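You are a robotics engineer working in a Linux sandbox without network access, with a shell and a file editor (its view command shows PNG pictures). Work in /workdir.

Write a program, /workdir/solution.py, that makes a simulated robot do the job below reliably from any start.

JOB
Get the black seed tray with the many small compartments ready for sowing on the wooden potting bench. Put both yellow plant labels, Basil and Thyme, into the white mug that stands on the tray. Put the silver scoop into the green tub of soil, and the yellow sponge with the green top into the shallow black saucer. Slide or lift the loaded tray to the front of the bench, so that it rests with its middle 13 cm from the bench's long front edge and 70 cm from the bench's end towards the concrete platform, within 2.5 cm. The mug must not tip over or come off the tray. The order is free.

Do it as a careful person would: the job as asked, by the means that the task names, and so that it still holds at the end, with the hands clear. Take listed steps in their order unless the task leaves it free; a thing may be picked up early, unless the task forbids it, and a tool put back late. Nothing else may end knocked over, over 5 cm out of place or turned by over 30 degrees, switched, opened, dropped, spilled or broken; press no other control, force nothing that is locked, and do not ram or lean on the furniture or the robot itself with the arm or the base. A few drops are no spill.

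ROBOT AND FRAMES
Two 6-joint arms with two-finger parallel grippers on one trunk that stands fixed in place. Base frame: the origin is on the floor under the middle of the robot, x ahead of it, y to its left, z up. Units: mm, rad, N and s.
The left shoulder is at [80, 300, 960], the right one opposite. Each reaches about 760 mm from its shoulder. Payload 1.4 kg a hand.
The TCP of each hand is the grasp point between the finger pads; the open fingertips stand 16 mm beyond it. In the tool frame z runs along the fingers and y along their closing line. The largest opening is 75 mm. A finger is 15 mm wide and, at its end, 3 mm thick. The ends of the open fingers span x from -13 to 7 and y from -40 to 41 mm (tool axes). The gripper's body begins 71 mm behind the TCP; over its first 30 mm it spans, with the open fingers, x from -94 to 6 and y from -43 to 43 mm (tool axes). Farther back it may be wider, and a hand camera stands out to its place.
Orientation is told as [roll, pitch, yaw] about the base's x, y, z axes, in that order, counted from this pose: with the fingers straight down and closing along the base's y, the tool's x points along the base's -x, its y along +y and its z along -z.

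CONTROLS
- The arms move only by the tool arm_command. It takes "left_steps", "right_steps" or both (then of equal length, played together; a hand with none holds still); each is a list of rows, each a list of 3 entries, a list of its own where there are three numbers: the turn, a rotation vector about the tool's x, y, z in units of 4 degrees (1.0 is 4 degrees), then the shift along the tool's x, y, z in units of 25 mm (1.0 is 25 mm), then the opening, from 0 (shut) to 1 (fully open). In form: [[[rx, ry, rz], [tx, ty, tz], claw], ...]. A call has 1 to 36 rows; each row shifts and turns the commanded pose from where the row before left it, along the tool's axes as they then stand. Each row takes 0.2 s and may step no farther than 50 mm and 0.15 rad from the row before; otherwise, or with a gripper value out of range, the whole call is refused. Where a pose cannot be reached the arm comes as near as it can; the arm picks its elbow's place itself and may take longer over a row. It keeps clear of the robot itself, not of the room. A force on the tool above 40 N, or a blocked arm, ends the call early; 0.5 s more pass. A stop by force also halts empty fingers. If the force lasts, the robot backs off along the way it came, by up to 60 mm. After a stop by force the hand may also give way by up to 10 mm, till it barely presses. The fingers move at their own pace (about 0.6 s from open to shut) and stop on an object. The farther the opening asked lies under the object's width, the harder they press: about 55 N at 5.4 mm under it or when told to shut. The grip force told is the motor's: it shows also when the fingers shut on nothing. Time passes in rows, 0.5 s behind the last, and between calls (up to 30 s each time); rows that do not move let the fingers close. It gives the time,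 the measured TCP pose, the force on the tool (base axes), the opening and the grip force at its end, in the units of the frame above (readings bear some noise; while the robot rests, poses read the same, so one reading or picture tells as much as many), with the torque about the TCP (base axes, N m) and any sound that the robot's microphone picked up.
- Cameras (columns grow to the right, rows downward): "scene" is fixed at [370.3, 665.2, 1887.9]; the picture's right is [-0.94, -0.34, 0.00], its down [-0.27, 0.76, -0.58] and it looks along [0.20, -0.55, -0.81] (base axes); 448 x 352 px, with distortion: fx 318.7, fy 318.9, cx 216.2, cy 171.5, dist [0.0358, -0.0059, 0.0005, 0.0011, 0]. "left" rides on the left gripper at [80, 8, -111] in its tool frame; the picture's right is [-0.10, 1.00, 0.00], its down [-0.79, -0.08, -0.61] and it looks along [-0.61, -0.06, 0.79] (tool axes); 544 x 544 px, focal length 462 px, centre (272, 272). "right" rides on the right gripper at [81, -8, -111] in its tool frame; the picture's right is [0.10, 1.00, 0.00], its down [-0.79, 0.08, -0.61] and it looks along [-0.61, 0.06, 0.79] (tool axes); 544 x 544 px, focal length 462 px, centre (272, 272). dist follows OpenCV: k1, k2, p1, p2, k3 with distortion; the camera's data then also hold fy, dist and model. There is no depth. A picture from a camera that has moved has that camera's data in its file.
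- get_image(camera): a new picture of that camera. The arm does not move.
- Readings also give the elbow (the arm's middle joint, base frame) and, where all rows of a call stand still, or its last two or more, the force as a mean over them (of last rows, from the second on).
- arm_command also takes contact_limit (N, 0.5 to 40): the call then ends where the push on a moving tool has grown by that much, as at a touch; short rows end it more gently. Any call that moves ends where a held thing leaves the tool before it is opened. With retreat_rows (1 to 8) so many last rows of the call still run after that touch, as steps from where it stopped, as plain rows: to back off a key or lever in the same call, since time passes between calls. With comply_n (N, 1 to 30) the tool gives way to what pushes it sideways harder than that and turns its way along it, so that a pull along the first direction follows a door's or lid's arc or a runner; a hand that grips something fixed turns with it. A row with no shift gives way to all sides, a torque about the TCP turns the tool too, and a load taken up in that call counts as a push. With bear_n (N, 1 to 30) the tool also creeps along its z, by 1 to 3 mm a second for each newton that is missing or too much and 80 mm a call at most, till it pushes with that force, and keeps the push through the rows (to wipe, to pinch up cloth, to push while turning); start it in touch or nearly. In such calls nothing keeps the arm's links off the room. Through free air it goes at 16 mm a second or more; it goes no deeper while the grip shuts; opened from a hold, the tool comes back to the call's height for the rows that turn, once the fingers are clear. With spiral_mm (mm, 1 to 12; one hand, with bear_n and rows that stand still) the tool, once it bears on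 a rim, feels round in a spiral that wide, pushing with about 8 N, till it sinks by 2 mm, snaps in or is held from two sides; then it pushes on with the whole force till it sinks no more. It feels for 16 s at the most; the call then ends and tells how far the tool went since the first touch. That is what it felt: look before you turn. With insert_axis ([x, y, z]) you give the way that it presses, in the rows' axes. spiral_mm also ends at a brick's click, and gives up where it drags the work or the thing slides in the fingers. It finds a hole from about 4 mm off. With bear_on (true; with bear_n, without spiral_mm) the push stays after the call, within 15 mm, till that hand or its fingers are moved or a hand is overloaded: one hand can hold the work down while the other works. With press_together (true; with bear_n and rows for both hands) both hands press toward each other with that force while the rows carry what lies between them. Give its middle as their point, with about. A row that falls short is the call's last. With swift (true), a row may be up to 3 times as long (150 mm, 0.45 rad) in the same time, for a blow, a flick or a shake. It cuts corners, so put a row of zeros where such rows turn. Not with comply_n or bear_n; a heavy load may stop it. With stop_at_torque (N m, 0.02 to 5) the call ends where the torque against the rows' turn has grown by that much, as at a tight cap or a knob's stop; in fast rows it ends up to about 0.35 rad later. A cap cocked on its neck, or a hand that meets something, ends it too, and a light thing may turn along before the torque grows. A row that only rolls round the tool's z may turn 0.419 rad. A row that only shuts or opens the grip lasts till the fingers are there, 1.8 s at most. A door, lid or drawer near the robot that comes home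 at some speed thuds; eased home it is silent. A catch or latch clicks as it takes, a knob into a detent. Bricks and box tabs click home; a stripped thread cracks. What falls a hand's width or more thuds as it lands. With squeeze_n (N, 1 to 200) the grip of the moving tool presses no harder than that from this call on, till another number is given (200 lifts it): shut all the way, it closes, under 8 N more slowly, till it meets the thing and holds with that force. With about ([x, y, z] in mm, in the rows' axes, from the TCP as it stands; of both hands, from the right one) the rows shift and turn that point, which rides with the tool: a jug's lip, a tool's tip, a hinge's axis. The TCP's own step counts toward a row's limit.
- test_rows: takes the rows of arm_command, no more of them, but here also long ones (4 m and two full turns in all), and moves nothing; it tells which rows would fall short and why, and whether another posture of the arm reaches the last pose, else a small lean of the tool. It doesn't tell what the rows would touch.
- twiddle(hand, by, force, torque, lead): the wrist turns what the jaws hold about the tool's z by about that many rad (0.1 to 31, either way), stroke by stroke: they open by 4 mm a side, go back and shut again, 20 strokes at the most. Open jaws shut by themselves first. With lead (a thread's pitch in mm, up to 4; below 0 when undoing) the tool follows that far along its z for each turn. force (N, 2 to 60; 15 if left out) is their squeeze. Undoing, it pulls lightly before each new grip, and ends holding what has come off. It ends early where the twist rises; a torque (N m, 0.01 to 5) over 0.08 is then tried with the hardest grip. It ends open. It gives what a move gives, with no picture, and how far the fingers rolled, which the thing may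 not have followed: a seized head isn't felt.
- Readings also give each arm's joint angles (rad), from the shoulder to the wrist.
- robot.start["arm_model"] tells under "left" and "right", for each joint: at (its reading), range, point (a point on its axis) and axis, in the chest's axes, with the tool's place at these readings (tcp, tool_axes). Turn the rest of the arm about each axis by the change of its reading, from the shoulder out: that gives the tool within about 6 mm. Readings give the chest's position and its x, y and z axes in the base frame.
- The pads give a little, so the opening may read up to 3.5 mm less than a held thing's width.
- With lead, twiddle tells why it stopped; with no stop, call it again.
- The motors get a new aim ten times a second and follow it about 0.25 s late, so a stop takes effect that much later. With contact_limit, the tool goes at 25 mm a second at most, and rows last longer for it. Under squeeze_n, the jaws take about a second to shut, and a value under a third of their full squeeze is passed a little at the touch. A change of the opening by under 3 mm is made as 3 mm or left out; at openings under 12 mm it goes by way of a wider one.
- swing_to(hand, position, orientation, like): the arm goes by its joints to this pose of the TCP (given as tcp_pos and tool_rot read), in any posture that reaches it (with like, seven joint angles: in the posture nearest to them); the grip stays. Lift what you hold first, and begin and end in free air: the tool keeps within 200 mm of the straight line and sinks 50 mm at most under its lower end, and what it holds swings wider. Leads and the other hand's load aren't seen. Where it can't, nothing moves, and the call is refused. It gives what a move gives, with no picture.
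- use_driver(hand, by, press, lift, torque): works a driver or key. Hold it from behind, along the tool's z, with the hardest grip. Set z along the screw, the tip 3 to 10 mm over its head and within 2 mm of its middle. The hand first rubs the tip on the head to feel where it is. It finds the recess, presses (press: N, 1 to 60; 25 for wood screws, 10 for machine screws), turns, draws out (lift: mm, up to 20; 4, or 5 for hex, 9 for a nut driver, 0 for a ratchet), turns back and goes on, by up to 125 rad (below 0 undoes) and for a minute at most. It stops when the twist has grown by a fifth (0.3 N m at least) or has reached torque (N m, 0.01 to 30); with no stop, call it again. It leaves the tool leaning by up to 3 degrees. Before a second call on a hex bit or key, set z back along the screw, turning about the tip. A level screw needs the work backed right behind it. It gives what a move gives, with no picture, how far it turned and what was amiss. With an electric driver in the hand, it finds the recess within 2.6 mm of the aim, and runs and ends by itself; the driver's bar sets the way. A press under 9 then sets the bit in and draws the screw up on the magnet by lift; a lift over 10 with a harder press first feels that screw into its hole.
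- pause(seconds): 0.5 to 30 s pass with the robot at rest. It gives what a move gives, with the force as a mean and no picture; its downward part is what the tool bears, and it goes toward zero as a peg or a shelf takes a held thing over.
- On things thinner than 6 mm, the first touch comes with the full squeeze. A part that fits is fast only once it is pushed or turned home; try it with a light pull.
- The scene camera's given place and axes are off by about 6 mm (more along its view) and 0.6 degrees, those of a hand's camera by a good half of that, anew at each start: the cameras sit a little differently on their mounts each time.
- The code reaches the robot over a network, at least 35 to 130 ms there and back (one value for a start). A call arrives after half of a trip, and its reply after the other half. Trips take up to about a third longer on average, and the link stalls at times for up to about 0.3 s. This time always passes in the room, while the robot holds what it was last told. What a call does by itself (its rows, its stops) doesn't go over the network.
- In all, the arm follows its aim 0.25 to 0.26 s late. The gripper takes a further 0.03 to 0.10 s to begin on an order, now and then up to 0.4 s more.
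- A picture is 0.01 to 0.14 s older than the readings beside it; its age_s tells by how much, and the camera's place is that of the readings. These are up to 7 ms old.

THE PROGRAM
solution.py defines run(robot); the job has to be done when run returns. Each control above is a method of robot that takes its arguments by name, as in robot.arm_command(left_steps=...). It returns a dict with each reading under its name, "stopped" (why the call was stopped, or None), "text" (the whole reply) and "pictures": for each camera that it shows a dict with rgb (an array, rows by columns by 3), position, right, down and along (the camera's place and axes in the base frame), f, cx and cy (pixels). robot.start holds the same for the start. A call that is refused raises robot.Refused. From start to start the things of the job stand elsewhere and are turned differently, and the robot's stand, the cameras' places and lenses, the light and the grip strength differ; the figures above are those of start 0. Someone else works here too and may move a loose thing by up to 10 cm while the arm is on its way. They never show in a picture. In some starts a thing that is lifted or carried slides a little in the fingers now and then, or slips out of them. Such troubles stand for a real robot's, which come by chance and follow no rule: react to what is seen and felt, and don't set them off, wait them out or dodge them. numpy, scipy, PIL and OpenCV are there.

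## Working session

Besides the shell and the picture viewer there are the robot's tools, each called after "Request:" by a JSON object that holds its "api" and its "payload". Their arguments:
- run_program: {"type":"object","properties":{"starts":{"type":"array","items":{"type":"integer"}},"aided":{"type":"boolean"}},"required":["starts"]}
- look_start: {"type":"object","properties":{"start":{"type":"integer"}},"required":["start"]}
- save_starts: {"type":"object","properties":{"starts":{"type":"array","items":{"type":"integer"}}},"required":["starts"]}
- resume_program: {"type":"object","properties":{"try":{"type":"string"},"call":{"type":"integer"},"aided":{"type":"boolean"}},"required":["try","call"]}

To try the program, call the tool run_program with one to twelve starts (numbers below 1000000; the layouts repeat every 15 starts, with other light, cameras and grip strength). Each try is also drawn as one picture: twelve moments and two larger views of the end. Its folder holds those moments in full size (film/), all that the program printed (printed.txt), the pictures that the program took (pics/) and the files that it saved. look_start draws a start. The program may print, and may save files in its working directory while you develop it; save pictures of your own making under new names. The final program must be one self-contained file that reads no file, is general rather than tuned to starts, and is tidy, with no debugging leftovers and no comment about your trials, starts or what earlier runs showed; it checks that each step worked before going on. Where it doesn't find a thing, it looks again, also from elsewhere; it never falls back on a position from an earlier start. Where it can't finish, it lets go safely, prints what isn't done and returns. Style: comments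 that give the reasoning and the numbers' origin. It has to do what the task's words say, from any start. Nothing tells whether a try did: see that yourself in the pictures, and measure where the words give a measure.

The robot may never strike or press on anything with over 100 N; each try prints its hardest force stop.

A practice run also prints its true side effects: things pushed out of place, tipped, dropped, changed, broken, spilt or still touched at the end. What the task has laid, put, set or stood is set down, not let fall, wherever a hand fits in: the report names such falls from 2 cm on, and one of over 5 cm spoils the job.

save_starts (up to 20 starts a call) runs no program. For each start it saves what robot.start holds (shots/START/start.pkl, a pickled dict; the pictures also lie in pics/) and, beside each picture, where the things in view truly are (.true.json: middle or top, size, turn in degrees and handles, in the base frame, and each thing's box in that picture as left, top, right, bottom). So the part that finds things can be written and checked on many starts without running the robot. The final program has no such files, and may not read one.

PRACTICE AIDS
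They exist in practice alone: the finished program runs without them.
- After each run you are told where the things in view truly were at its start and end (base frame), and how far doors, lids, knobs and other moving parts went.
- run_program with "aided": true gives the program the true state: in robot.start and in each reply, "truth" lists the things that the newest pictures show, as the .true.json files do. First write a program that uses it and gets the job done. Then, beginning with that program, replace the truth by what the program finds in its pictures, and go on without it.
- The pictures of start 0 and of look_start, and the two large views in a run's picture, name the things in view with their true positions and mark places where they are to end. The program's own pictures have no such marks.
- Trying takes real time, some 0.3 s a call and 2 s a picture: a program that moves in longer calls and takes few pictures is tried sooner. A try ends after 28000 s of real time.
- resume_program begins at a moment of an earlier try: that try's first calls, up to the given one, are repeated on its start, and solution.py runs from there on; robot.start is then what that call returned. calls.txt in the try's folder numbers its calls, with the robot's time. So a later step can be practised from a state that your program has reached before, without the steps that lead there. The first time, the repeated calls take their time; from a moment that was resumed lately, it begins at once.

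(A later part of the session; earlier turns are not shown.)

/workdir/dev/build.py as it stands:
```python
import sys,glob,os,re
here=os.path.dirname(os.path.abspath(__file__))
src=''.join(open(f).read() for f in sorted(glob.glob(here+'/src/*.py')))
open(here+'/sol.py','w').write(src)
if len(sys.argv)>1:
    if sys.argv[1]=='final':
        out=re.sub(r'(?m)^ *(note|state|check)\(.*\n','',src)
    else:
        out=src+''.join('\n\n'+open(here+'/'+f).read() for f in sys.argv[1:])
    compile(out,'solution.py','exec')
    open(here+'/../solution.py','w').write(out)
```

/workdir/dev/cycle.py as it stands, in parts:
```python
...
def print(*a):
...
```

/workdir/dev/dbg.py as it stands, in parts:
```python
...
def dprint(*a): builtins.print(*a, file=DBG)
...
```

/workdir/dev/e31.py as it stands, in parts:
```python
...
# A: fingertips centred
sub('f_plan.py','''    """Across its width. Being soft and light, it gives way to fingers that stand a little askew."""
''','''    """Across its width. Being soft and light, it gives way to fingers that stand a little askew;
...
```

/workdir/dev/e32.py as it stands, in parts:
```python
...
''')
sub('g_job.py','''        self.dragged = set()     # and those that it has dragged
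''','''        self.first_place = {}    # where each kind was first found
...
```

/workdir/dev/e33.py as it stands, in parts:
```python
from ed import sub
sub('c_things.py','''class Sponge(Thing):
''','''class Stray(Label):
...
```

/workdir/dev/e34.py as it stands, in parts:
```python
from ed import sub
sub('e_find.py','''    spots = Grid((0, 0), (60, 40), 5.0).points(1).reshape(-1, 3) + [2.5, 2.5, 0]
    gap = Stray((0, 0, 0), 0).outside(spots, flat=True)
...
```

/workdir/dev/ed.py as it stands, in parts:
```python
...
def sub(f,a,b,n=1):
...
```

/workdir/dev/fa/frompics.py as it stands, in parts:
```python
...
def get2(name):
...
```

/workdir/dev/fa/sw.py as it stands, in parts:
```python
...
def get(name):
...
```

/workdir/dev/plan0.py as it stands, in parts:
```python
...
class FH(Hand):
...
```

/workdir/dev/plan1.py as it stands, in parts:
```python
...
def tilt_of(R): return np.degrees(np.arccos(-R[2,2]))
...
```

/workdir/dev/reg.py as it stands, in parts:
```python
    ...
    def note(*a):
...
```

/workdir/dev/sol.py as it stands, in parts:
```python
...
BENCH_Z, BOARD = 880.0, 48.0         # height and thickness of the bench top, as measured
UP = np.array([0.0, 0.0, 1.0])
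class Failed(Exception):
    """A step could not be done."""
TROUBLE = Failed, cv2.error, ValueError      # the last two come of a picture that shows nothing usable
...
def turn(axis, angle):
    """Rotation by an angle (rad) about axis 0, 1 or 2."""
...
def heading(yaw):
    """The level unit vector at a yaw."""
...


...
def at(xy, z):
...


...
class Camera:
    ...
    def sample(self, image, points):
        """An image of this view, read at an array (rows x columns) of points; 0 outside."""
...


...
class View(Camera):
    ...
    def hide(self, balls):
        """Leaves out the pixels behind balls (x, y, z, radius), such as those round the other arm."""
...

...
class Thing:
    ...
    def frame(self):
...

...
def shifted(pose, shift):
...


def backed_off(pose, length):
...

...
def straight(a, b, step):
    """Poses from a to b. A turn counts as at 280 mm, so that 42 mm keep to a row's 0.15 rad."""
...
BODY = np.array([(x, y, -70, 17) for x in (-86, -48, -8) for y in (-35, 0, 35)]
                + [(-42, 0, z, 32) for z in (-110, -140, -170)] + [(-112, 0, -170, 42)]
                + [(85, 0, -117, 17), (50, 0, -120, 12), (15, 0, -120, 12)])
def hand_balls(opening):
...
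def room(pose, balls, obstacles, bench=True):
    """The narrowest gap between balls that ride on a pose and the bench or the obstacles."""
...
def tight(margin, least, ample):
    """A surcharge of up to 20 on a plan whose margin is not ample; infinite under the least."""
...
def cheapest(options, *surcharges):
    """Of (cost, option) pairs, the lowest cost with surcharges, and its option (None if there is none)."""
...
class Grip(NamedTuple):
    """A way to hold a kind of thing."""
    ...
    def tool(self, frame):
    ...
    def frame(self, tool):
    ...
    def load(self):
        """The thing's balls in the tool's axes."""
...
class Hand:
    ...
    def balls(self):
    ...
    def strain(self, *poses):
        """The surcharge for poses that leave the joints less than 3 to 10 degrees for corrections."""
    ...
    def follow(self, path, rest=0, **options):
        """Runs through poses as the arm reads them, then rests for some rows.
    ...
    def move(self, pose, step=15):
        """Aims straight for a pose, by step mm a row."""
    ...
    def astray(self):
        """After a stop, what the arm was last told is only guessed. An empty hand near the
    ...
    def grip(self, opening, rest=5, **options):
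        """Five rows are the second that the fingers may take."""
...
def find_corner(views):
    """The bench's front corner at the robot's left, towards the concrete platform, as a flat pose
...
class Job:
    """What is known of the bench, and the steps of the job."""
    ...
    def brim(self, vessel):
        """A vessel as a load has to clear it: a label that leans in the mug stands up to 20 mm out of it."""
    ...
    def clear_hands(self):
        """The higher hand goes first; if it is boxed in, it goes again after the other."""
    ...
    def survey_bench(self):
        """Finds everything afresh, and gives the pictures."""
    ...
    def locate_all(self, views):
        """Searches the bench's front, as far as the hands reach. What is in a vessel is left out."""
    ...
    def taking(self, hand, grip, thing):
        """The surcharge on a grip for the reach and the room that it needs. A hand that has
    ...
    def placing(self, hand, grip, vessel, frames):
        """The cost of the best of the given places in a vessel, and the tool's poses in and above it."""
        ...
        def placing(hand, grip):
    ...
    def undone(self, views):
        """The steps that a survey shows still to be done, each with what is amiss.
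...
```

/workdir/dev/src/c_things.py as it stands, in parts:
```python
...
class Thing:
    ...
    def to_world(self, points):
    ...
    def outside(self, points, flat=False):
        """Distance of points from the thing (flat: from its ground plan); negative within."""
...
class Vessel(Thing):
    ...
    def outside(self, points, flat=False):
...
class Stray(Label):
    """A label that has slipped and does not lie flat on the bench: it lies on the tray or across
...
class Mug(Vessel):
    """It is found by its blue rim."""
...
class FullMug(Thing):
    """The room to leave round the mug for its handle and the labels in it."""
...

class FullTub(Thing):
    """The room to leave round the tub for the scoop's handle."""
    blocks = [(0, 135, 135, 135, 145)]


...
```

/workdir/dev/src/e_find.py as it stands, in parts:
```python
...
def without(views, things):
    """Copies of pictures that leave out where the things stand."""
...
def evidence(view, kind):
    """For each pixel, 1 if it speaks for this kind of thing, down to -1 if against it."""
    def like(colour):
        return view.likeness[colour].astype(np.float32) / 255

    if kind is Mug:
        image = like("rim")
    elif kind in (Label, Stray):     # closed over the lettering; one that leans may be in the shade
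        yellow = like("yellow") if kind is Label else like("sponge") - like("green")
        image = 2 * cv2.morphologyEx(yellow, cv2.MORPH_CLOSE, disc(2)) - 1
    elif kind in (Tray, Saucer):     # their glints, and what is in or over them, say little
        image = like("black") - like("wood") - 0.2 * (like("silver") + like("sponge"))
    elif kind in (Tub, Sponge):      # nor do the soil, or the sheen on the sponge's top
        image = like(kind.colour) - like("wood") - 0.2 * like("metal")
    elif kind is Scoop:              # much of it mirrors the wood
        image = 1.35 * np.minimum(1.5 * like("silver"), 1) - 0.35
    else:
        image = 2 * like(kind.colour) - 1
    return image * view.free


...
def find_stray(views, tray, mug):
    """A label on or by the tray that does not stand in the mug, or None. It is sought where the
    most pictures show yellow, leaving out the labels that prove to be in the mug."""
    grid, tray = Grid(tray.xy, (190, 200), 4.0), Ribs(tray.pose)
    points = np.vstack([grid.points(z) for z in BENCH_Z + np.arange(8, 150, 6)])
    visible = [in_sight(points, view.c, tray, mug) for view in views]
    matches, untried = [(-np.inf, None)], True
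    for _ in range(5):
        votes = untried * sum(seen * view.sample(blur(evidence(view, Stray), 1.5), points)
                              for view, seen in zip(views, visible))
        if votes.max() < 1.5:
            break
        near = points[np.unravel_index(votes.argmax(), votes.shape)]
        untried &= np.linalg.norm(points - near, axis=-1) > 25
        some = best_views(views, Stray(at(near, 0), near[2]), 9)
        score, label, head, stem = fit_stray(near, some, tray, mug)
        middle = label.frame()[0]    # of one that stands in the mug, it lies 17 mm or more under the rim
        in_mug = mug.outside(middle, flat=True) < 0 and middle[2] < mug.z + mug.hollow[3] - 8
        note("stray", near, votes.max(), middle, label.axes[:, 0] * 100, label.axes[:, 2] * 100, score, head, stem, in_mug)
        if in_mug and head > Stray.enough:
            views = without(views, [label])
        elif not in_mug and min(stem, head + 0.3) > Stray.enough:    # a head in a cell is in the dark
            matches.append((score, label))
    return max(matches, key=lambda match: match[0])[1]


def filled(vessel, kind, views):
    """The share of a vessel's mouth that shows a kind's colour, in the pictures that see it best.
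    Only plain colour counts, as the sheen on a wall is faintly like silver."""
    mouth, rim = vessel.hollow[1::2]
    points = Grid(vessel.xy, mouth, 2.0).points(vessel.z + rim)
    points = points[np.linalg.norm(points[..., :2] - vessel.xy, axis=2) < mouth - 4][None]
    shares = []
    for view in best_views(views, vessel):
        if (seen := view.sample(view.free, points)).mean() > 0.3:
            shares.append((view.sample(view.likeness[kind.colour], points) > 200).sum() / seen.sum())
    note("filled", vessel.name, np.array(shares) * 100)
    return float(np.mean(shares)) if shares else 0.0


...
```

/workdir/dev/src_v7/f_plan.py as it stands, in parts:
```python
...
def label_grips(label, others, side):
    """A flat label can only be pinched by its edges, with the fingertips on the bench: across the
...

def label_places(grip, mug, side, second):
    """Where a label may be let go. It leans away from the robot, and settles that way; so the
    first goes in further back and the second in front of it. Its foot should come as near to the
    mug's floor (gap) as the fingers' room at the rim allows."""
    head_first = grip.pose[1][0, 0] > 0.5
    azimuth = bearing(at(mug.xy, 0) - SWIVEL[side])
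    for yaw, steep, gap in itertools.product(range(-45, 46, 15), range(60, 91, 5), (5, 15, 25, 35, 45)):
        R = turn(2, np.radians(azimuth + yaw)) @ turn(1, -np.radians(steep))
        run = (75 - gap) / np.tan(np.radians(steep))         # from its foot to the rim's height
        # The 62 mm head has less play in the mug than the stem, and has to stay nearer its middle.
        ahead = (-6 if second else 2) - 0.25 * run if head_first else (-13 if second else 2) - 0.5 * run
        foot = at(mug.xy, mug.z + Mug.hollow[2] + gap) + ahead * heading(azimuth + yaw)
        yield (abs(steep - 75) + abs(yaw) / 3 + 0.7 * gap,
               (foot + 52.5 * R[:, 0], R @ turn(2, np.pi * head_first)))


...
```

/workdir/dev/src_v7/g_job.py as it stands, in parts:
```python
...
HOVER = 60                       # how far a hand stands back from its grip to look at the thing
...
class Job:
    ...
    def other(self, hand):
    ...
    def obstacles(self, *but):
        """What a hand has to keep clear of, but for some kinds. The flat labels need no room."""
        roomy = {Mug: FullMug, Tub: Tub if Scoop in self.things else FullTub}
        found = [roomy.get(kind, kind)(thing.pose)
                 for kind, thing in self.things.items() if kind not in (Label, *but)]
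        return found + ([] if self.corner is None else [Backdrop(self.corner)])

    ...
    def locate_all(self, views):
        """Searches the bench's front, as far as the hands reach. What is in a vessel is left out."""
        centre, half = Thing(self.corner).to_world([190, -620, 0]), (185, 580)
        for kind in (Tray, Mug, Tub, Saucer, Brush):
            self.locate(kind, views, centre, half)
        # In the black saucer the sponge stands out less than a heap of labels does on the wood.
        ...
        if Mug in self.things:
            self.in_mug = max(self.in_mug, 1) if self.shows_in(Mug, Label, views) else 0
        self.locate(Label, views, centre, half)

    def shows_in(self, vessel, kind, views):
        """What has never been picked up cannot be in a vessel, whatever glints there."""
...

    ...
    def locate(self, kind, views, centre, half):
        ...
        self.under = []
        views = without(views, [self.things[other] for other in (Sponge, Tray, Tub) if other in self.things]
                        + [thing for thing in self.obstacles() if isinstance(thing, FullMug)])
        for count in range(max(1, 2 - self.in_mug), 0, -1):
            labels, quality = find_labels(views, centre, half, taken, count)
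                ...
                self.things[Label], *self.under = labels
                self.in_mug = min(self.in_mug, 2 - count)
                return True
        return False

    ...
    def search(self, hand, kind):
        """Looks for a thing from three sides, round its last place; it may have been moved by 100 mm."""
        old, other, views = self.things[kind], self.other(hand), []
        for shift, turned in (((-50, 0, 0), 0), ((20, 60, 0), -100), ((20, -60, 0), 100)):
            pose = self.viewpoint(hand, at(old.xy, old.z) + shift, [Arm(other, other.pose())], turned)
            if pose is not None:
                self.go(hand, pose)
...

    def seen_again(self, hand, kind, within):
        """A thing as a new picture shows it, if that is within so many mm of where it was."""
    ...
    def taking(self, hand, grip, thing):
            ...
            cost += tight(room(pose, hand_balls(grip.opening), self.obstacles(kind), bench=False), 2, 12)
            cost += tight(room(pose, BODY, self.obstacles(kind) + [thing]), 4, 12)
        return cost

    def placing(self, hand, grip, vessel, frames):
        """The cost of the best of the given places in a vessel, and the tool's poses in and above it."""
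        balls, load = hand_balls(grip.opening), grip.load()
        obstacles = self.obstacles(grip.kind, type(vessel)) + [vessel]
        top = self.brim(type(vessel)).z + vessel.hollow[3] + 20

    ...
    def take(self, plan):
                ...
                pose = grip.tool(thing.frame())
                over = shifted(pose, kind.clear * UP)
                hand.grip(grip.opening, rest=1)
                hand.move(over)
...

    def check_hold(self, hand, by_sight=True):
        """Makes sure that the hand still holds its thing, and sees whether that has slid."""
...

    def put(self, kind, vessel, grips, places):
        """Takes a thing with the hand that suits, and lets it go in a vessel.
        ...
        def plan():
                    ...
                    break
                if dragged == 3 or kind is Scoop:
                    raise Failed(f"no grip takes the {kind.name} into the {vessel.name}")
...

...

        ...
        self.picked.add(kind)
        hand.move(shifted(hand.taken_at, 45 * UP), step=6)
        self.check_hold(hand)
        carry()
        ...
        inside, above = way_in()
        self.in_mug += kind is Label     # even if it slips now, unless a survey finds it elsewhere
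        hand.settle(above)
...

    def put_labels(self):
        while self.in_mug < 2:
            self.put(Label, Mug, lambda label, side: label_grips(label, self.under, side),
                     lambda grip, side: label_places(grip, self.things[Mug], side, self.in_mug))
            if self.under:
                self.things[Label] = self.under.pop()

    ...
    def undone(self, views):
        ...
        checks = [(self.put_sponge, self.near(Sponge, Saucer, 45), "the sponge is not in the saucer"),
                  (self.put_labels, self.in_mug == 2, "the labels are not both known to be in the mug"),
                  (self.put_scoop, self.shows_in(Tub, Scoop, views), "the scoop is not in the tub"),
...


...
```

```bash
cd /workdir/dev; python3 - <<'E'
from ed import sub
# shapes
sub('c_things.py','''class FullTub(Thing):''','''class Ear(Thing):
    """The mug's handle, about the mug's middle; arc runs along the outside of it."""
    level, colour = Mug.level, "silver"
    blocks = [(58, 19, 8, 6, 72)]
    arc = np.array([(48 + 24 * np.cos(angle), 0, 42 + 24 * np.sin(angle)) for angle in np.arange(-1, 1.1, 0.1)])


class FullTub(Thing):''')
sub('e_find.py','''def filled(''','''def find_ear(views, mug):
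    """The way the mug's handle points: where its arc shows white beside the mug."""
    views = without(views, [FullMug(mug.pose)])
    images = [evidence(view, Ear) for view in views]
    return max((Ear(at(mug.xy, yaw)) for yaw in range(0, 360, 5)),
               key=lambda ear: sum(view.sample(image, ear.to_world(Ear.arc)[None]).sum()
                                   for view, image in zip(views, images)))


def filled(''')
sub('e_find.py','''    """A label on or by the tray that does not stand in the mug, or None. It is sought where the
    most pictures show yellow, leaving out the labels that prove to be in the mug."""''','''    """A stray label on or by the tray, or None. It is sought where the most pictures show yellow,
    leaving out the labels that prove to stand in the mug or to lie flat on the bench."""''')
sub('e_find.py','''        in_mug = mug.outside(middle, flat=True) < 0 and middle[2] < mug.z + mug.hollow[3] - 8
''','''        in_mug = mug.outside(middle, flat=True) < 0 and middle[2] < mug.z + mug.hollow[3] - 8
        usual = in_mug or middle[2] < BENCH_Z + 6
''')
sub('e_find.py','''        if in_mug and head > Stray.enough:''','''        if usual and head > Stray.enough:''')
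sub('e_find.py','''        elif not in_mug and min(stem, head + 0.3) > Stray.enough:    # a head''','''        elif not usual and min(stem, head + 0.3) > Stray.enough:     # a head''')
# planning
sub('f_plan.py','''def label_places(grip, mug, side, second):''','''def stray_grips():
    """From any side that the label itself leaves free, with the fingertips 8 mm past the place.
    Its edges are better than its faces, where the opening does not tell whether it is held."""
    stem, head = [(u, 0) for u in range(-46, 5, 10)], [(35, -19), (35, 19)]
    for places, axis, opening, width, cost in ((stem, 1, 26, 11, 0), (head, 0, 48, 35.5, 0),
                                               ([(35, 0)], 1, 75, 62, 10), (stem + head, 2, 22, 2, 20)):
        for place, sign, angle in itertools.product(places, (1, -1), np.radians(range(0, 360, 10))):
            y, z = sign * np.eye(3)[axis], turn(axis, angle)[:, axis - 1]
            pose = at(place, 1) - 8 * z, np.c_[np.cross(y, z), y, z]
            if all(room(backed_off(pose, back), hand_balls(opening), [Stray((0, 0, 0), 0)], bench=False) > 2
                   for back in range(0, 40, 6)):
                yield cost, Grip(Stray, pose, opening, width)


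def stray_places(mug, side, second):
    """As it may be held any way, it may go in either end first, and leaning to any side."""
    for head_first, flip in itertools.product((False, True), (0, np.pi)):
        for cost, (p, R) in label_places(head_first, mug, side, second, range(-180, 180, 30), 10):
            yield cost + 20 * head_first, (p, R @ turn(0, flip))


def label_places(head_first, mug, side, second, yaws=range(-45, 46, 15), step=5):''')
sub('f_plan.py','''    head_first = grip.pose[1][0, 0] > 0.5
''','')
sub('f_plan.py','''itertools.product(range(-45, 46, 15), range(60, 91, 5), (5, 15, 25, 35, 45)):''','''itertools.product(yaws, range(60, 91, step), (5, 15, 25, 35, 45)):''')
# job
sub('g_job.py','''        """What a hand has to keep clear of, but for some kinds. The flat labels need no room."""
        roomy = {Mug: FullMug, Tub: Tub if Scoop in self.things else FullTub}
        found = [roomy.get(kind, kind)(thing.pose)
                 for kind, thing in self.things.items() if kind not in (Label, *but)]
''','''        """What a hand has to keep clear of, but for some kinds. The labels need no room; but to get
        at a stray one, the hand goes by the very shapes of the tray and the mug."""
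        shapes = {Tray: Ribs} if Stray in but else {Mug: FullMug}
        shapes[Tub] = Tub if Scoop in self.things else FullTub
        found = [shapes.get(kind, kind)(thing.pose)
                 for kind, thing in self.things.items() if kind not in (Label, Stray, *but)]
''')
sub('g_job.py','''if self.shows_in(Mug, Label, views) else 0
''','''if self.shows_in(Mug, Label, views) else 0
        if Label in self.picked and Tray in self.things and Mug in self.things:
            self.locate_stray(views)
''')
sub('g_job.py','''    def shows_in(self''','''    def locate_stray(self, views):
        views = without(views, [self.things[Sponge]] if Sponge in self.things else [])
        if stray := find_stray(views, self.things[Tray], self.things[Mug]):
            self.things[Stray], self.things[Ear] = stray, find_ear(views, self.things[Mug])
            self.in_mug = min(self.in_mug, 1)
            note("ear", self.things[Ear].pose)

    def missing(self):
        """How many labels are neither in the mug nor known to be astray."""
        return 2 - self.in_mug - (Stray in self.things)

    def shows_in(self''')
sub('g_job.py','''for other in (Sponge, Tray, Tub) if other in self.things]
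''','''for other in (Sponge, Tray, Tub, Stray) if other in self.things]
''')
sub('g_job.py','''range(max(1, 2 - self.in_mug), 0, -1)''','''range(max(1, self.missing()), 0, -1)''')
sub('g_job.py','''                self.in_mug = min(self.in_mug, 2 - count)
''','''                self.in_mug -= max(0, count - self.missing())
''')
sub('g_job.py','''        old, other, views = self.things[kind], self.other(hand), []
''','''        old, other, views = self.things[kind], self.other(hand), []
        if kind is Stray:                # it takes more sides than that
            raise Failed("the fallen label could not be gripped")
''')
sub('g_job.py','''        if kind is Scoop:
            view.hide(''','''        if kind is Stray:                # it may hardly show; but it stays put if the watched mug does
            return old if self.seen_again(self.other(hand), Mug, 5) else None
        if kind is Scoop:
            view.hide(''')
sub('g_job.py','''            cost += tight(room(pose, BODY, self.obstacles(kind) + [thing]), 4, 12)
        return cost
''','''            cost += tight(room(pose, BODY, self.obstacles(kind) + [thing]), 4, 12)
        if cost < np.inf and kind is Stray:      # the fingers also need room to come in, and to shut
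            for back, opening, least in ((0, grip.width, 0), (10, grip.opening, 2), (20, grip.opening, 3),
                                         (kind.clear, grip.opening, 6), (HOVER, 75, 10)):
                gap = room(backed_off(pose, back), hand_balls(opening), self.obstacles(kind))
                cost += tight(gap, least, least + 6)
        return cost
''')
sub('g_job.py','''                over = shifted(pose, kind.clear * UP)
''','''                over = backed_off(pose, kind.clear) if kind is Stray else shifted(pose, kind.clear * UP)
''')
sub('g_job.py','''                if dragged == 3 or kind is Scoop:''','''                if dragged == 3 or kind in (Scoop, Stray):''')
sub('g_job.py','''        hand.move(shifted(hand.taken_at, 45 * UP), step=6)
''','''        hand.move(shifted(hand.taken_at, self.way_out(hand) if kind is Stray else 45 * UP), step=6)
''')
sub('g_job.py','''    def check_hold(self''','''    def way_out(self, hand):
        """The lift, higher than a cell is deep, that leaves a stray label the most room: it may have
        slid under the mug or its handle."""
        def roomy(way):
            return sum(min(5, room(pose, hand.balls(), self.obstacles(Stray)))
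                       for pose in straight(hand.taken_at, shifted(hand.taken_at, way), 5)[:13])

        return max([65 * UP] + [65 * UP + 30 * heading(yaw) for yaw in range(0, 360, 45)], key=roomy)

    def check_hold(self''')
sub('g_job.py','''self.in_mug += kind is Label     #''','''self.in_mug += vessel is Mug     #''')
sub('g_job.py','''    def put_labels(self):
        while self.in_mug < 2:
            self.put(Label, Mug, lambda label, side: label_grips(label, self.under, side),
                     lambda grip, side: label_places(grip, self.things[Mug], side, self.in_mug))
''','''    def put_stray(self):
        grips = list(stray_grips())
        self.put(Stray, Mug, lambda *_: grips,
                 lambda grip, side: stray_places(self.things[Mug], side, self.in_mug))
        del self.things[Ear]

    def put_labels(self):
        def places(grip, side):
            return label_places(grip.pose[1][0, 0] > 0.5, self.things[Mug], side, self.in_mug)

        while self.missing() > 0:
            self.put(Label, Mug, lambda label, side: label_grips(label, self.under, side), places)
''')
sub('g_job.py','''                  (self.put_labels, self.in_mug == 2, "the labels''','''                  (self.put_stray, Stray not in self.things, "a label has fallen and is not in the mug"),
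                  (self.put_labels, self.missing() == 0, "the labels''')
E
python3 build.py; cat plan1.py; cat fa/o1.txt fa/o2.txt
```

```text
from plan0 import *
import sol
sol.note=lambda *a:None
def job_of(n):
    S,th=scene(n); j=Job.__new__(Job); j.left=FH('left',S); j.right=FH('right',S); j.hands=j.right,j.left
    j.things={k:k(v.pose) for k,v in th.items() if not isinstance(k,str)}; L=[Label(l.pose) for l in th['labels']]; j.things[Label]=L[0]; j.under=L[1:]; j.corner=th['corner']; j.in_mug=0
    for h in j.hands: h.held=None; h.reply={h.side+'_opening':75}
    return j
def tilt_of(R): return np.degrees(np.arccos(-R[2,2]))
def desc(g): return '%s%s'%(g.pose[0].round(),np.degrees(Rotation.from_matrix(g.pose[1]@FINGERS_DOWN).as_euler("yxz")).round())
def plan(j,hand,vessel,grips,places):
    t=time.time(); pl=lambda g:j.placing(hand,g,j.things[vessel],places(g))
    c,g=cheapest(grips,lambda g:j.taking(hand,g,j.things[g.kind]),lambda g:pl(g)[0])
    if g is None: return 'NONE take=%s %.0fs'%(cheapest(grips,lambda g:j.taking(hand,g,j.things[g.kind]))[0],time.time()-t)
    i=pl(g)[1][0]; f=g.frame(i); pose=g.tool(j.things[g.kind].frame())
    arms=[Arm(hand,p) for p in (own_pose(hand,PARKED),pose,backed_off(pose,60),*pl(g)[1])]; m=j.things[vessel].to_world([0,0,vessel.hollow[3]])
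    post=j.viewpoint(j.other(hand),m,arms)
    return 'c%.0f %s -> t%.0f z%.0f y%.0f p%.0f r%.0f eye %s %.0fs'%(c,desc(g),tilt_of(i[1]),i[0][2],bearing(f[1][:,0]),np.degrees(np.arcsin(f[1][2,0])),np.degrees(np.arcsin(f[1][2,1])),post and (post[0]+post[1]@[80,0,-111]-m).round(),time.time()-t)
if __name__=='__main__':
  for n in map(int,sys.argv[2:]):
    j=job_of(n); out=[]
    if 'L' in sys.argv[1]:
      for k in range(2):
        out.append(plan(j,j.right,Mug,list(label_grips(j.things[Label],j.under,'right')),lambda g:label_places(g,j.things[Mug],'right',k)))
        if j.under: j.things[Label]=j.under.pop()
    if 'S' in sys.argv[1]: out.append(plan(j,j.right,Saucer,list(sponge_grips()),lambda g:sponge_places(g,j.things[Saucer],'right')))
    if 'C' in sys.argv[1]: out.append(plan(j,j.left,Tub,list(scoop_grips()),lambda g:scoop_places(j.things[Tub])))
    if 'T' in sys.argv[1]:
        for k in (Sponge,Scoop): del j.things[k]
        t=time.time()
        try: h,g=j.plan_slide(); out.append('%s %s way %s %.0fs'%(h.side,desc(g),j.tray_way()[:2].round(),time.time()-t))
        except Failed as e: out.append(str(e))
    print(n,' | '.join(out))
014_start30_1 - ['in', 'in', 'in', (1.5, -315, -1.55, -1.54, 974)]
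014_start31_2 - ['in', 'in']
014_start32_1 - ['in', 'in']
014_start33_1 - ['in', (2.4, -343, -1.29, -1.53, 979)]
014_start34_1 - ['in']
015_start35_6 - ['in', (2.6, 13, 0.0, 0.59, 916), (1.8, 7, 0.31, -0.03, 933)]
015_start38_1 - ['in']
018_start52_1 - ['in', 'in']
018_start56_1 - ['in', (2.0, 57, 0.44, -1.02, 1002), 'in']
019_start45_1 flat
019_start46_9 - ['in', 'in', 'in', (1.8, 15, 0.44, 0.0, 1009)]
019_start47_1 flat
019_start53_1 flat
019_start54_5 - ['in', (2.0, -164, -1.29, -1.42, 976)]
019_start55_7 STRAY [-85. 100.   2.] [(8.5, 957, 0.98, 0.93, 932), (8.0, 913, 0.97, 0.94, 931), (8.0, 933, 0.97, 0.92, 930), (7.4, 934, 0.98, 0.92, 932), (6.9, 914, 0.95, 0.9, 931)]
```

```bash
cd /workdir/dev; cat plan0.py | head -30; cat > plan3.py <<'E'
# offline: find and plan stray labels in cached surveys
from plan2 import *
from frompics import get2
from sw import get, overlay
import os,pickle
def stray_job(name):
    S=get2(name) if os.path.exists(f'sw2/{name}.pkl') else get(name)[0]
    j=Job.__new__(Job); j.left=FH('left',S); j.right=FH('right',S); j.hands=j.right,j.left
    for h in j.hands: h.held=None; h.reply={h.side+'_opening':75}
    j.things={}; j.under=[]; j.in_mug=1; j.picked={Label,Sponge}; j.first_place={}
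    f=f'st/{name}.things'
    if os.path.exists(f): j.corner,th,j.in_mug=pickle.load(open(f,'rb')); j.things={getattr(sol,k):getattr(sol,k)(*v) for k,v in th.items()}
    else:
        j.corner=find_corner(S.views)[0]; j.locate_all(S.views)
        pickle.dump((j.corner,{k.__name__:(v.pose,v.z,v.axes) for k,v in j.things.items()},j.in_mug),open(f,'wb'))
    return j
GR=list(stray_grips())
def plan_stray(j,verbose=True):
    th=j.things[Stray]; t=time.process_time(); known={}
    def pl(h,g):
        key=h.side,id(g)
        if key not in known: known[key]=j.placing(h,g,j.things[Mug],stray_places(j.things[Mug],h.side,j.in_mug))
        return known[key]
    opts=[(c,(h,g)) for h in j.hands for c,g in GR]
    c,o=cheapest(opts,lambda o:j.taking(*o,th),lambda o:pl(*o)[0])
    if o is None: return None,'NONE takeable=%d %.0fs'%(len(known),time.process_time()-t)
    h,g=o; pose=g.tool(th.frame()); i=pl(h,g)[1][0]; f=g.frame(i)
    return o,'%s c%.0f (take %.0f) w%.0f at %s tilt %.0f -> tilt %.0f u %s z %.0f  n=%d %.0fs'%(h.side,c,j.taking(h,g,th),g.width,(g.pose[0]+8*g.pose[1][:,2]).round(),tilt_of(pose[1]),tilt_of(i[1]),f[1][:,0].round(2),f[0][2],len(known),time.process_time()-t)
if __name__=='__main__':
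  print(len(GR))
  for name in sys.argv[1:]:
    j=stray_job(name); print(name,[k.__name__ for k in j.things],'in mug',j.in_mug)
    if Stray in j.things: print('   ',j.things[Stray].frame()[0].round(),'ear',j.things[Ear].yaw,plan_stray(j)[1],flush=True)
E
time python3 plan3.py 040_start106_1 040_start106_5 017_start31_2 019_start55_2 026_start79_1
```

```text
from sw import *
import itertools
class FH(Hand):
    def __init__(s,side,S): s.side=side; s.survey=S; s.bias=np.zeros(3); s.load=np.zeros((0,4))
def scene(n):
    import os
    if os.path.exists(f'T{n}.pkl'): return pickle.load(open(f'T{n}.pkl','rb'))
    S=load(n); th={k:find(k,S.views,(600,0),(150,540))[0] for k in (Tray,Mug,Sponge,Saucer,Tub,Scoop,Brush)}
    L=find_labels(S.views,(560,-180),(130,200),2)[0]; vs=best_views(S.views,L[0],3)
    if edge_shown(L[0],L[1],vs)<edge_shown(L[1],L[0],vs): L=L[::-1]
    th['labels']=L; th['corner']=find_corner(S.views)[0]
    if n==21: th[Scoop]=find(Scoop,S.views,(500,300),(100,100))[0]
    S.views=[]; S.pairs=[]
    pickle.dump((S,th),open(f'T{n}.pkl','wb')); return S,th
if __name__=='__main__':
  for n in range(15,30):
    S,th=scene(n); h=FH('right',S); sp=th[Sponge]; obs=[th[k] for k in (Tray,Mug,Saucer,Brush)]
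    ok=[]
    for flip,tilt,roll,mis,u in itertools.product((0,180),range(0,61,5),(0,-10,10,-20,20),(0,-10,10),(0,-15,-25)):
        R=turn(2,np.radians(sp.yaw+flip+mis))@turn(0,np.radians(roll))@attitude(0,tilt); p=at(sp.xy+u*heading(sp.yaw+flip)[:2],902)
        sl=h.slack((p,R))
        if sl>0.08 and room((p,R),hand_balls(75),obs)>3: ok.append((abs(roll)+abs(mis)*1.5,tilt,roll,mis,u,sl))
    ok.sort(); c=ok[0][0] if ok else None
    d=sp.xy-[80,-300]; ds=th[Saucer].xy-[80,-300]
    tm=min([t for t in range(0,70,5) if h.slack((at(th[Saucer].xy-15*ds/np.linalg.norm(ds),908),attitude(bearing(ds),t)))>0.08],default=None)
    print(n,'r %.0f delta %.0f'%(np.linalg.norm(d),wrap(sp.yaw-bearing(d),180)),'cost',c,sorted({o[1:4] for o in ok if o[0]==c}),'saucer r %.0f'%np.linalg.norm(ds),tm)
947
040_start106_1 ['Tray', 'Mug', 'Tub', 'Saucer', 'Brush', 'Sponge', 'Scoop', 'Stray', 'Ear'] in mug 1
    [648.   0. 932.] ear 10.0 left c84 (take 0) w11 at [-46.   0.   1.] tilt 61 -> tilt 70 u [ 0.3  0.  -0.9] z 987  n=41 3s
040_start106_5 ['Tray', 'Mug', 'Tub', 'Saucer', 'Brush', 'Sponge', 'Stray', 'Ear'] in mug 1
    [ 653. -164.  931.] ear 330.0 right c59 (take 12) w11 at [-46.   0.   1.] tilt 60 -> tilt 60 u [-0.  0. -1.] z 990  n=22 2s
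017_start31_2 ['Tray', 'Mug', 'Tub', 'Saucer', 'Brush', 'Sponge', 'Scoop', 'Stray', 'Ear', 'Label'] in mug 0
    [745.  13. 933.] ear 0.0 NONE takeable=0 0s
019_start55_2 ['Tray', 'Mug', 'Tub', 'Saucer', 'Brush', 'Sponge', 'Scoop', 'Stray', 'Ear', 'Label'] in mug 0
    [533. 185. 931.] ear 0.0 NONE takeable=0 0s
026_start79_1 ['Tray', 'Mug', 'Tub', 'Saucer', 'Brush', 'Sponge', 'Scoop', 'Stray', 'Ear'] in mug 1
    [ 558.    3. 1015.] ear 5.0 left c33 (take 0) w11 at [-46.   0.   1.] tilt 66 -> tilt 80 u [-0.2  0.1 -1. ] z 990  n=140 10s
real	5m34.136s
user	3m35.063s
sys	0m6.523s
```

```bash
cd /workdir/dev; cat > plan4.py <<'E'
from plan3 import *
for name in sys.argv[1:]:
    j=stray_job(name); th=j.things[Stray]; obs=j.obstacles(Stray); rows=[]
    for h in j.hands:
        for c,g in GR:
            pose=g.tool(th.frame())
            if h.strain(pose,backed_off(pose,HOVER))<np.inf:
                gaps=[room(backed_off(pose,b),hand_balls(o),obs) for b,o in((0,g.opening),(0,g.width),(10,g.opening),(20,g.opening),(30,g.opening),(60,75))]
                rows.append((min(gaps[0]-2,gaps[1]),h.side,g.width,(g.pose[0]+8*g.pose[1][:,2]).round(),round(tilt_of(pose[1])),np.round(gaps,1)))
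    print(name,len(rows),'reachable')
    for r in sorted(rows,key=lambda r:-r[0])[:8]: print('  ',*r[1:])
E
python3 plan4.py 019_start55_2 017_start31_2; cat fa/o1.txt fa/o2.txt | cut -c1-150 | grep -v "^01[45]" 
```

```text
019_start55_2 214 reachable
   left 11 [-26.   0.   1.] 61 [ 2.2 -2.1  1.7  4.   8.8 22.9]
   left 11 [-46.   0.   1.] 41 [ 0.6 -2.4  2.2  9.3 16.9 39.1]
   left 11 [-26.   0.   1.] 51 [ 2.2 -2.6  1.6  6.5 12.8 31.2]
   left 11 [-26.   0.   1.] 41 [ 0.8 -3.   1.7  8.9 16.4 38.6]
   left 11 [-16.   0.   1.] 21 [-1.1 -2.9  3.2 12.6 21.9 49.5]
   left 11 [-36.   0.   1.] 31 [-1.2 -0.4  4.  11.2 19.8 45.1]
   left 11 [-46.   0.   1.] 31 [-0.4 -3.4  3.3 11.5 20.  39. ]
   left 11 [-46.   0.   1.] 51 [-0.4 -3.4  1.1  7.  13.2 31.7]
017_start31_2 57 reachable
   right 11 [-6.  0.  1.] 94 [ -7.8  -7.8 -14.5 -23.6 -16.1 -17.8]
   right 11 [-16.   0.   1.] 94 [ -8.8  -8.8 -13.1 -17.4 -22.  -11.4]
   right 35.5 [ 35. -19.   1.] 76 [-11.6  -9.5 -13.2 -18.9 -12.2  -7.4]
   right 11 [-36.   0.   1.] 106 [-12.8 -12.8 -66.6 -69.2 -71.9 -80. ]
   left 2 [ 35. -19.   1.] 75 [-14.6 -13.8 -12.9 -18.6 -22.2 -14.6]
   right 11 [-26.   0.   1.] 94 [-14.7 -14.7 -19.  -22.  -17.8  -5. ]
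   left 2 [ 35. -19.   1.] 65 [-17.1 -11.5 -14.3 -20.7 -13.4 -18.9]
   right 62 [35.  0.  1.] 89 [-18.3 -14.1 -18.3 -18.2 -19.3 -17.8]
016_start36_2 - ['in', 'in']
016_start37_1 - ['in', 'in', 'in', 'in', 'in']
016_start40_3 - ['in', (2.2, -5, -0.22, -1.1, 1016), (1.9, -116, -2.22, -1.54, 968)]
017_start30_4 - ['in', 'in', 'in', (2.1, -237, -0.82, -1.44, 983)]
018_start52_1 - ['in', 'in']
018_start56_1 - ['in', (2.0, 57, 0.44, -1.02, 1002), 'in']
019_start45_1 flat
019_start46_9 - ['in', 'in', 'in', (1.8, 15, 0.44, 0.0, 1009)]
019_start47_1 flat
019_start53_1 flat
019_start54_5 - ['in', (2.0, -164, -1.29, -1.42, 976)]
019_start55_7 STRAY [-85. 100.   2.] [(8.5, 957, 0.98, 0.93, 932), (8.0, 913, 0.97, 0.94, 931), (8.0, 933, 0.97, 0.92, 930), (7.4, 934, 0.98, 0.92, 93
021_start57_3 - [(6.9, 441, 0.86, -0.4, 1033), 'in', 'in', 'in', (1.6, -274, -1.44, -1.34, 980)]
021_start58_2 - ['in', 'in', (3.0, -223, -1.02, -1.7, 977), (1.9, -276, -0.98, -1.5, 976)]
021_start62_2 - ['in', (1.7, -319, -1.57, -1.49, 964)]
022_start59_1 - ['in', 'in', 'in', (2.2, -347, -1.45, -1.44, 980), (2.0, 4, 0.44, -0.52, 1001)]
022_start60_1 - ['in']
022_start61_1 - ['in', (2.2, -196, -0.75, -1.46, 975), (1.8, -219, -1.61, -1.67, 976)]
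022_start63_1 - ['in', (2.0, -327, -1.29, -1.52, 979), 'in']
022_start64_3 - ['in', 'in', 'in', 'in']
022_start66_1 - ['in']
023_start67_2 - ['in', 'in', 'in', 'in']
023_start68_1 - ['in']
```

```bash
cd /workdir/dev; cat > drop2.py <<'E'
# practice only: let labels fall on purpose near the mug, again and again
import random
RNG = random.Random()
DROPS = [4]
_go, _init = Job.go, Job.__init__
def _init2(self, robot):
    _init(self, robot); RNG.seed(int(np.asarray(robot.start['pictures']['scene']['rgb']).sum()))
    self.skip = RNG.random() < 0.6
def _go2(self, hand, pose, near=None, step=32):
    if not (hand.held and near is Mug and DROPS[0] > 0 and not (self.skip and self.in_mug == 0)):
        return _go(self, hand, pose, near, step)
    DROPS[0] -= 1
    for _ in range(30):
        way = RNG.uniform(30, 85) * heading(RNG.uniform(0, 360)); goal = shifted(pose, way + 5 * UP)
        if hand.strain(goal) < np.inf and room(goal, hand.balls(), self.obstacles(Mug) + [self.brim(Mug)]) > 8: break
    _go(self, hand, goal, near, step); p, R = hand.held.frame(hand.pose()); dprint('DROP', p - self.things[Mug].frame()[0], R[:, 0] * 100)
    hand.claw = min(1, (hand.held.width + 14) / 75); hand.follow([], 4); hand.claw = 0; hand.follow([], 8)
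    raise Failed('dropped on purpose')
Job.go, Job.__init__ = _go2, _init2
def main(robot):
    job, fails = Job(robot), 0
    for _ in range(9):
        try:
            job.clear_hands(); undone = job.undone(job.survey_bench())
            dprint('KNOWN', job.in_mug, job.things[Mug].xy, [(k.__name__, job.things[k].frame()[0], job.things[k].axes[:, 0] * 100) for k in (Stray, Label) if k in job.things])
            steps = [s for s in undone if s in (job.put_sponge, job.put_stray, job.put_labels)]
            if not steps: break
            for step in steps:
                step(); job.clear_hands()
        except TROUBLE as reason:
            print(f"{reason}"[:70])
            fails = 0 if 'purpose' in str(reason) else fails + 1
            if fails == 2 or 'no grip' in str(reason): break
    job.clear_hands()
E
python3 build.py dbg.py drop2.py; cat fa/o1.txt fa/o2.txt | wc -l; grep -c STRAY fa/o1.txt fa/o2.txt
```

```text
42
fa/o1.txt:1
fa/o2.txt:1
```

Request:
{"api": "run_program", "payload": {"starts": [15,17,19,21], "aided": true}}

```text
start 15: the program ran to its end; ended at 980 s after 403 calls; force stops 0; side effects: plant label on the floor; plant label was dropped, not set down; picture: runs/041_start15/film.png
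truly, at the start (base frame, mm): plant label middle [510.0, -170.0, 883.0], turned 0.0 degrees; enamel mug middle [601.0, 26.0, 970.0], turned 0.0 degrees; plant label middle [495.0, -239.0, 881.0], turned 7.0 degrees; soil scoop middle [495.0, 390.0, 901.0], turned 90.0 degrees; green soil tub middle [683.0, 428.0, 926.0], turned -93.0 degrees; sponge middle [623.0, -177.0, 896.0]; black pot saucer middle [658.0, -400.0, 892.0], turned -89.0 degrees; seed tray middle [606.0, 71.0, 905.0], turned 6.0 degrees; potting bench top top [760.0, -130.0, 880.0], turned -90.0 degrees; hand brush middle [540.0, -550.0, 919.0], turned -88.0 degrees; left potting bench drawer middle [680.0, 193.0, 741.0], slid to 0.0 (shut 0.0, open 385.0); right potting bench drawer middle [680.0, -452.0, 741.0], slid to -0.0 (shut 0.0, open 385.0)
truly, at the end (base frame, mm): plant label middle [246.0, 157.0, 1.0], turned -159.0 degrees; enamel mug middle [601.0, 26.0, 970.0], turned 0.0 degrees; plant label middle [715.0, 86.0, 931.0], turned 76.0 degrees; soil scoop middle [495.0, 390.0, 901.0], turned 90.0 degrees; green soil tub middle [683.0, 428.0, 926.0], turned -93.0 degrees; sponge middle [659.0, -400.0, 900.0]; black pot saucer middle [656.0, -400.0, 892.0], turned -89.0 degrees; seed tray middle [606.0, 71.0, 905.0], turned 6.0 degrees; potting bench top top [760.0, -130.0, 880.0], turned -90.0 degrees; hand brush middle [540.0, -550.0, 919.0], turned -88.0 degrees
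truly, parts that move: left potting bench drawer slides from 0 (shut) to 385 (open) mm: 0 at the start, 0 to 0 on the way, 0 at the end; right potting bench drawer slides from 0 (shut) to 385 (open) mm: -0 at the start, -0 to -0 on the way, -0 at the end; desk fan speed dial turns from 0 (shut) to 120 (open) degrees: 0 at the start, 0 to 0 on the way, 0 at the end; desk fan vanes turns from 0 (shut) to 180 (open) degrees: 0 at the start, 0 to 0 on the way, 0 at the end; small spray bottle trigger turns from 0 (shut) to 20 (open) degrees: -0 at the start, -0 to -0 on the way, -0 at the end
dropped on purpose
dropped on purpose
dropped on purpose
dropped on purpose
no grip takes the label into the mug

start 17: the program ran to its end; ended at 480 s after 226 calls; force stops 0; side effects: plant label on the floor; picture: runs/041_start17/film.png
truly, at the start (base frame, mm): plant label middle [509.0, -170.0, 883.0], turned -2.0 degrees; enamel mug middle [645.0, 35.0, 970.0], turned 0.0 degrees; plant label middle [520.0, -230.0, 881.0], turned 0.0 degrees; soil scoop middle [487.0, 408.0, 901.0], turned 93.0 degrees; green soil tub middle [680.0, 420.0, 926.0], turned -177.0 degrees; sponge middle [672.0, -164.0, 896.0]; black pot saucer middle [630.0, -350.0, 892.0], turned 0.0 degrees; seed tray middle [650.0, 80.0, 905.0], turned 6.0 degrees; potting bench top top [760.0, -130.0, 880.0], turned -90.0 degrees; hand brush middle [540.0, -550.0, 919.0], turned -88.0 degrees; right potting bench drawer middle [680.0, -452.0, 741.0], slid to -0.0 (shut 0.0, open 385.0); left potting bench drawer middle [680.0, 193.0, 741.0], slid to 0.0 (shut 0.0, open 385.0)
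truly, at the end (base frame, mm): plant label middle [627.0, 36.0, 976.0], turned -119.0 degrees; enamel mug middle [645.0, 35.0, 970.0], turned 0.0 degrees; soil scoop middle [487.0, 408.0, 901.0], turned 93.0 degrees; green soil tub middle [680.0, 420.0, 926.0], turned -177.0 degrees; sponge middle [627.0, -348.0, 900.0]; black pot saucer middle [630.0, -350.0, 892.0], turned 0.0 degrees; seed tray middle [650.0, 80.0, 905.0], turned 6.0 degrees; potting bench top top [760.0, -130.0, 880.0], turned -90.0 degrees; hand brush middle [540.0, -550.0, 919.0], turned -88.0 degrees
truly, parts that move: right potting bench drawer slides from 0 (shut) to 385 (open) mm: -0 at the start, -0 to -0 on the way, -0 at the end; left potting bench drawer slides from 0 (shut) to 385 (open) mm: 0 at the start, 0 to 0 on the way, 0 at the end; desk fan speed dial turns from 0 (shut) to 120 (open) degrees: 0 at the start, 0 to 0 on the way, 0 at the end; small spray bottle trigger turns from 0 (shut) to 20 (open) degrees: -0 at the start, -0 to -0 on the way, -0 at the end
dropped on purpose
the label was not found
the label was not found

start 19: the program ran to its end; ended at 957 s after 404 calls; force stops 0; side effects: none; picture: runs/041_start19/film.png
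truly, at the start (base frame, mm): plant label middle [510.0, -170.0, 881.0], turned 1.0 degrees; enamel mug middle [597.0, 30.0, 970.0], turned 0.0 degrees; plant label middle [494.0, -221.0, 883.0], turned -76.0 degrees; soil scoop middle [487.0, 435.0, 901.0], turned 83.0 degrees; green soil tub middle [650.0, 410.0, 926.0], turned 0.0 degrees; sponge middle [646.0, -126.0, 896.0]; black pot saucer middle [630.0, -350.0, 892.0], turned 0.0 degrees; seed tray middle [602.0, 75.0, 905.0], turned 6.0 degrees; potting bench top top [760.0, -130.0, 880.0], turned -90.0 degrees; hand brush middle [540.0, -550.0, 919.0], turned -88.0 degrees; right potting bench drawer middle [680.0, -452.0, 741.0], slid to -0.0 (shut 0.0, open 385.0); left potting bench drawer middle [680.0, 193.0, 741.0], slid to 0.0 (shut 0.0, open 385.0)
truly, at the end (base frame, mm): plant label middle [671.0, -150.0, 881.0], turned -45.0 degrees; enamel mug middle [597.0, 30.0, 970.0], turned 0.0 degrees; plant label middle [711.0, 16.0, 931.0], turned 112.0 degrees; soil scoop middle [487.0, 435.0, 901.0], turned 83.0 degrees; green soil tub middle [650.0, 410.0, 926.0], turned 0.0 degrees; sponge middle [627.0, -351.0, 917.0]; black pot saucer middle [630.0, -350.0, 892.0], turned 0.0 degrees; seed tray middle [602.0, 75.0, 905.0], turned 6.0 degrees; potting bench top top [760.0, -130.0, 880.0], turned -90.0 degrees; hand brush middle [540.0, -550.0, 919.0], turned -88.0 degrees
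truly, parts that move: right potting bench drawer slides from 0 (shut) to 385 (open) mm: -0 at the start, -0 to -0 on the way, -0 at the end; left potting bench drawer slides from 0 (shut) to 385 (open) mm: 0 at the start, 0 to 0 on the way, 0 at the end; desk fan vanes turns from 0 (shut) to 180 (open) degrees: 0 at the start, 0 to 0 on the way, 0 at the end; desk fan speed dial turns from 0 (shut) to 120 (open) degrees: 0 at the start, 0 to 0 on the way, 0 at the end; small spray bottle trigger turns from 0 (shut) to 20 (open) degrees: -0 at the start, -0 to -0 on the way, -0 at the end
dropped on purpose
dropped on purpose
dropped on purpose
no grip takes the label into the mug

start 21: the program ran to its end; ended at 509 s after 227 calls; force stops 0; side effects: none; picture: runs/041_start21/film.png
truly, at the start (base frame, mm): plant label middle [510.0, -270.0, 883.0], turned 0.0 degrees; enamel mug middle [580.0, -66.0, 970.0], turned 0.0 degrees; plant label middle [476.0, -294.0, 881.0], turned -2.0 degrees; soil scoop middle [495.0, 290.0, 901.0], turned 90.0 degrees; green soil tub middle [676.0, 412.0, 926.0], turned -1.0 degrees; sponge middle [693.0, -233.0, 896.0]; black pot saucer middle [630.0, -450.0, 892.0], turned 0.0 degrees; seed tray middle [585.0, -21.0, 905.0], turned 6.0 degrees; potting bench top top [760.0, -230.0, 880.0], turned -90.0 degrees; hand brush middle [540.0, -650.0, 919.0], turned -88.0 degrees; left potting bench drawer middle [680.0, 93.0, 741.0], slid to 0.0 (shut 0.0, open 385.0); right potting bench drawer middle [680.0, -552.0, 741.0], slid to -0.0 (shut 0.0, open 385.0)
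truly, at the end (base frame, mm): plant label middle [575.0, -68.0, 975.0], turned 77.0 degrees; enamel mug middle [580.0, -66.0, 970.0], turned 0.0 degrees; plant label middle [477.0, -94.0, 933.0], turned 73.0 degrees; soil scoop middle [495.0, 290.0, 901.0], turned 90.0 degrees; green soil tub middle [676.0, 412.0, 926.0], turned -1.0 degrees; sponge middle [626.0, -450.0, 900.0]; black pot saucer middle [628.0, -449.0, 892.0], turned 1.0 degrees; seed tray middle [585.0, -21.0, 905.0], turned 6.0 degrees; potting bench top top [760.0, -230.0, 880.0], turned -90.0 degrees; hand brush middle [540.0, -650.0, 919.0], turned -88.0 degrees
truly, parts that move: left potting bench drawer slides from 0 (shut) to 385 (open) mm: 0 at the start, 0 to 0 on the way, 0 at the end; right potting bench drawer slides from 0 (shut) to 385 (open) mm: -0 at the start, -0 to -0 on the way, -0 at the end; small spray bottle trigger turns from 0 (shut) to 20 (open) degrees: -0 at the start, -0 to -0 on the way, -0 at the end
dropped on purpose
dropped on purpose
no grip takes the label into the mug
```

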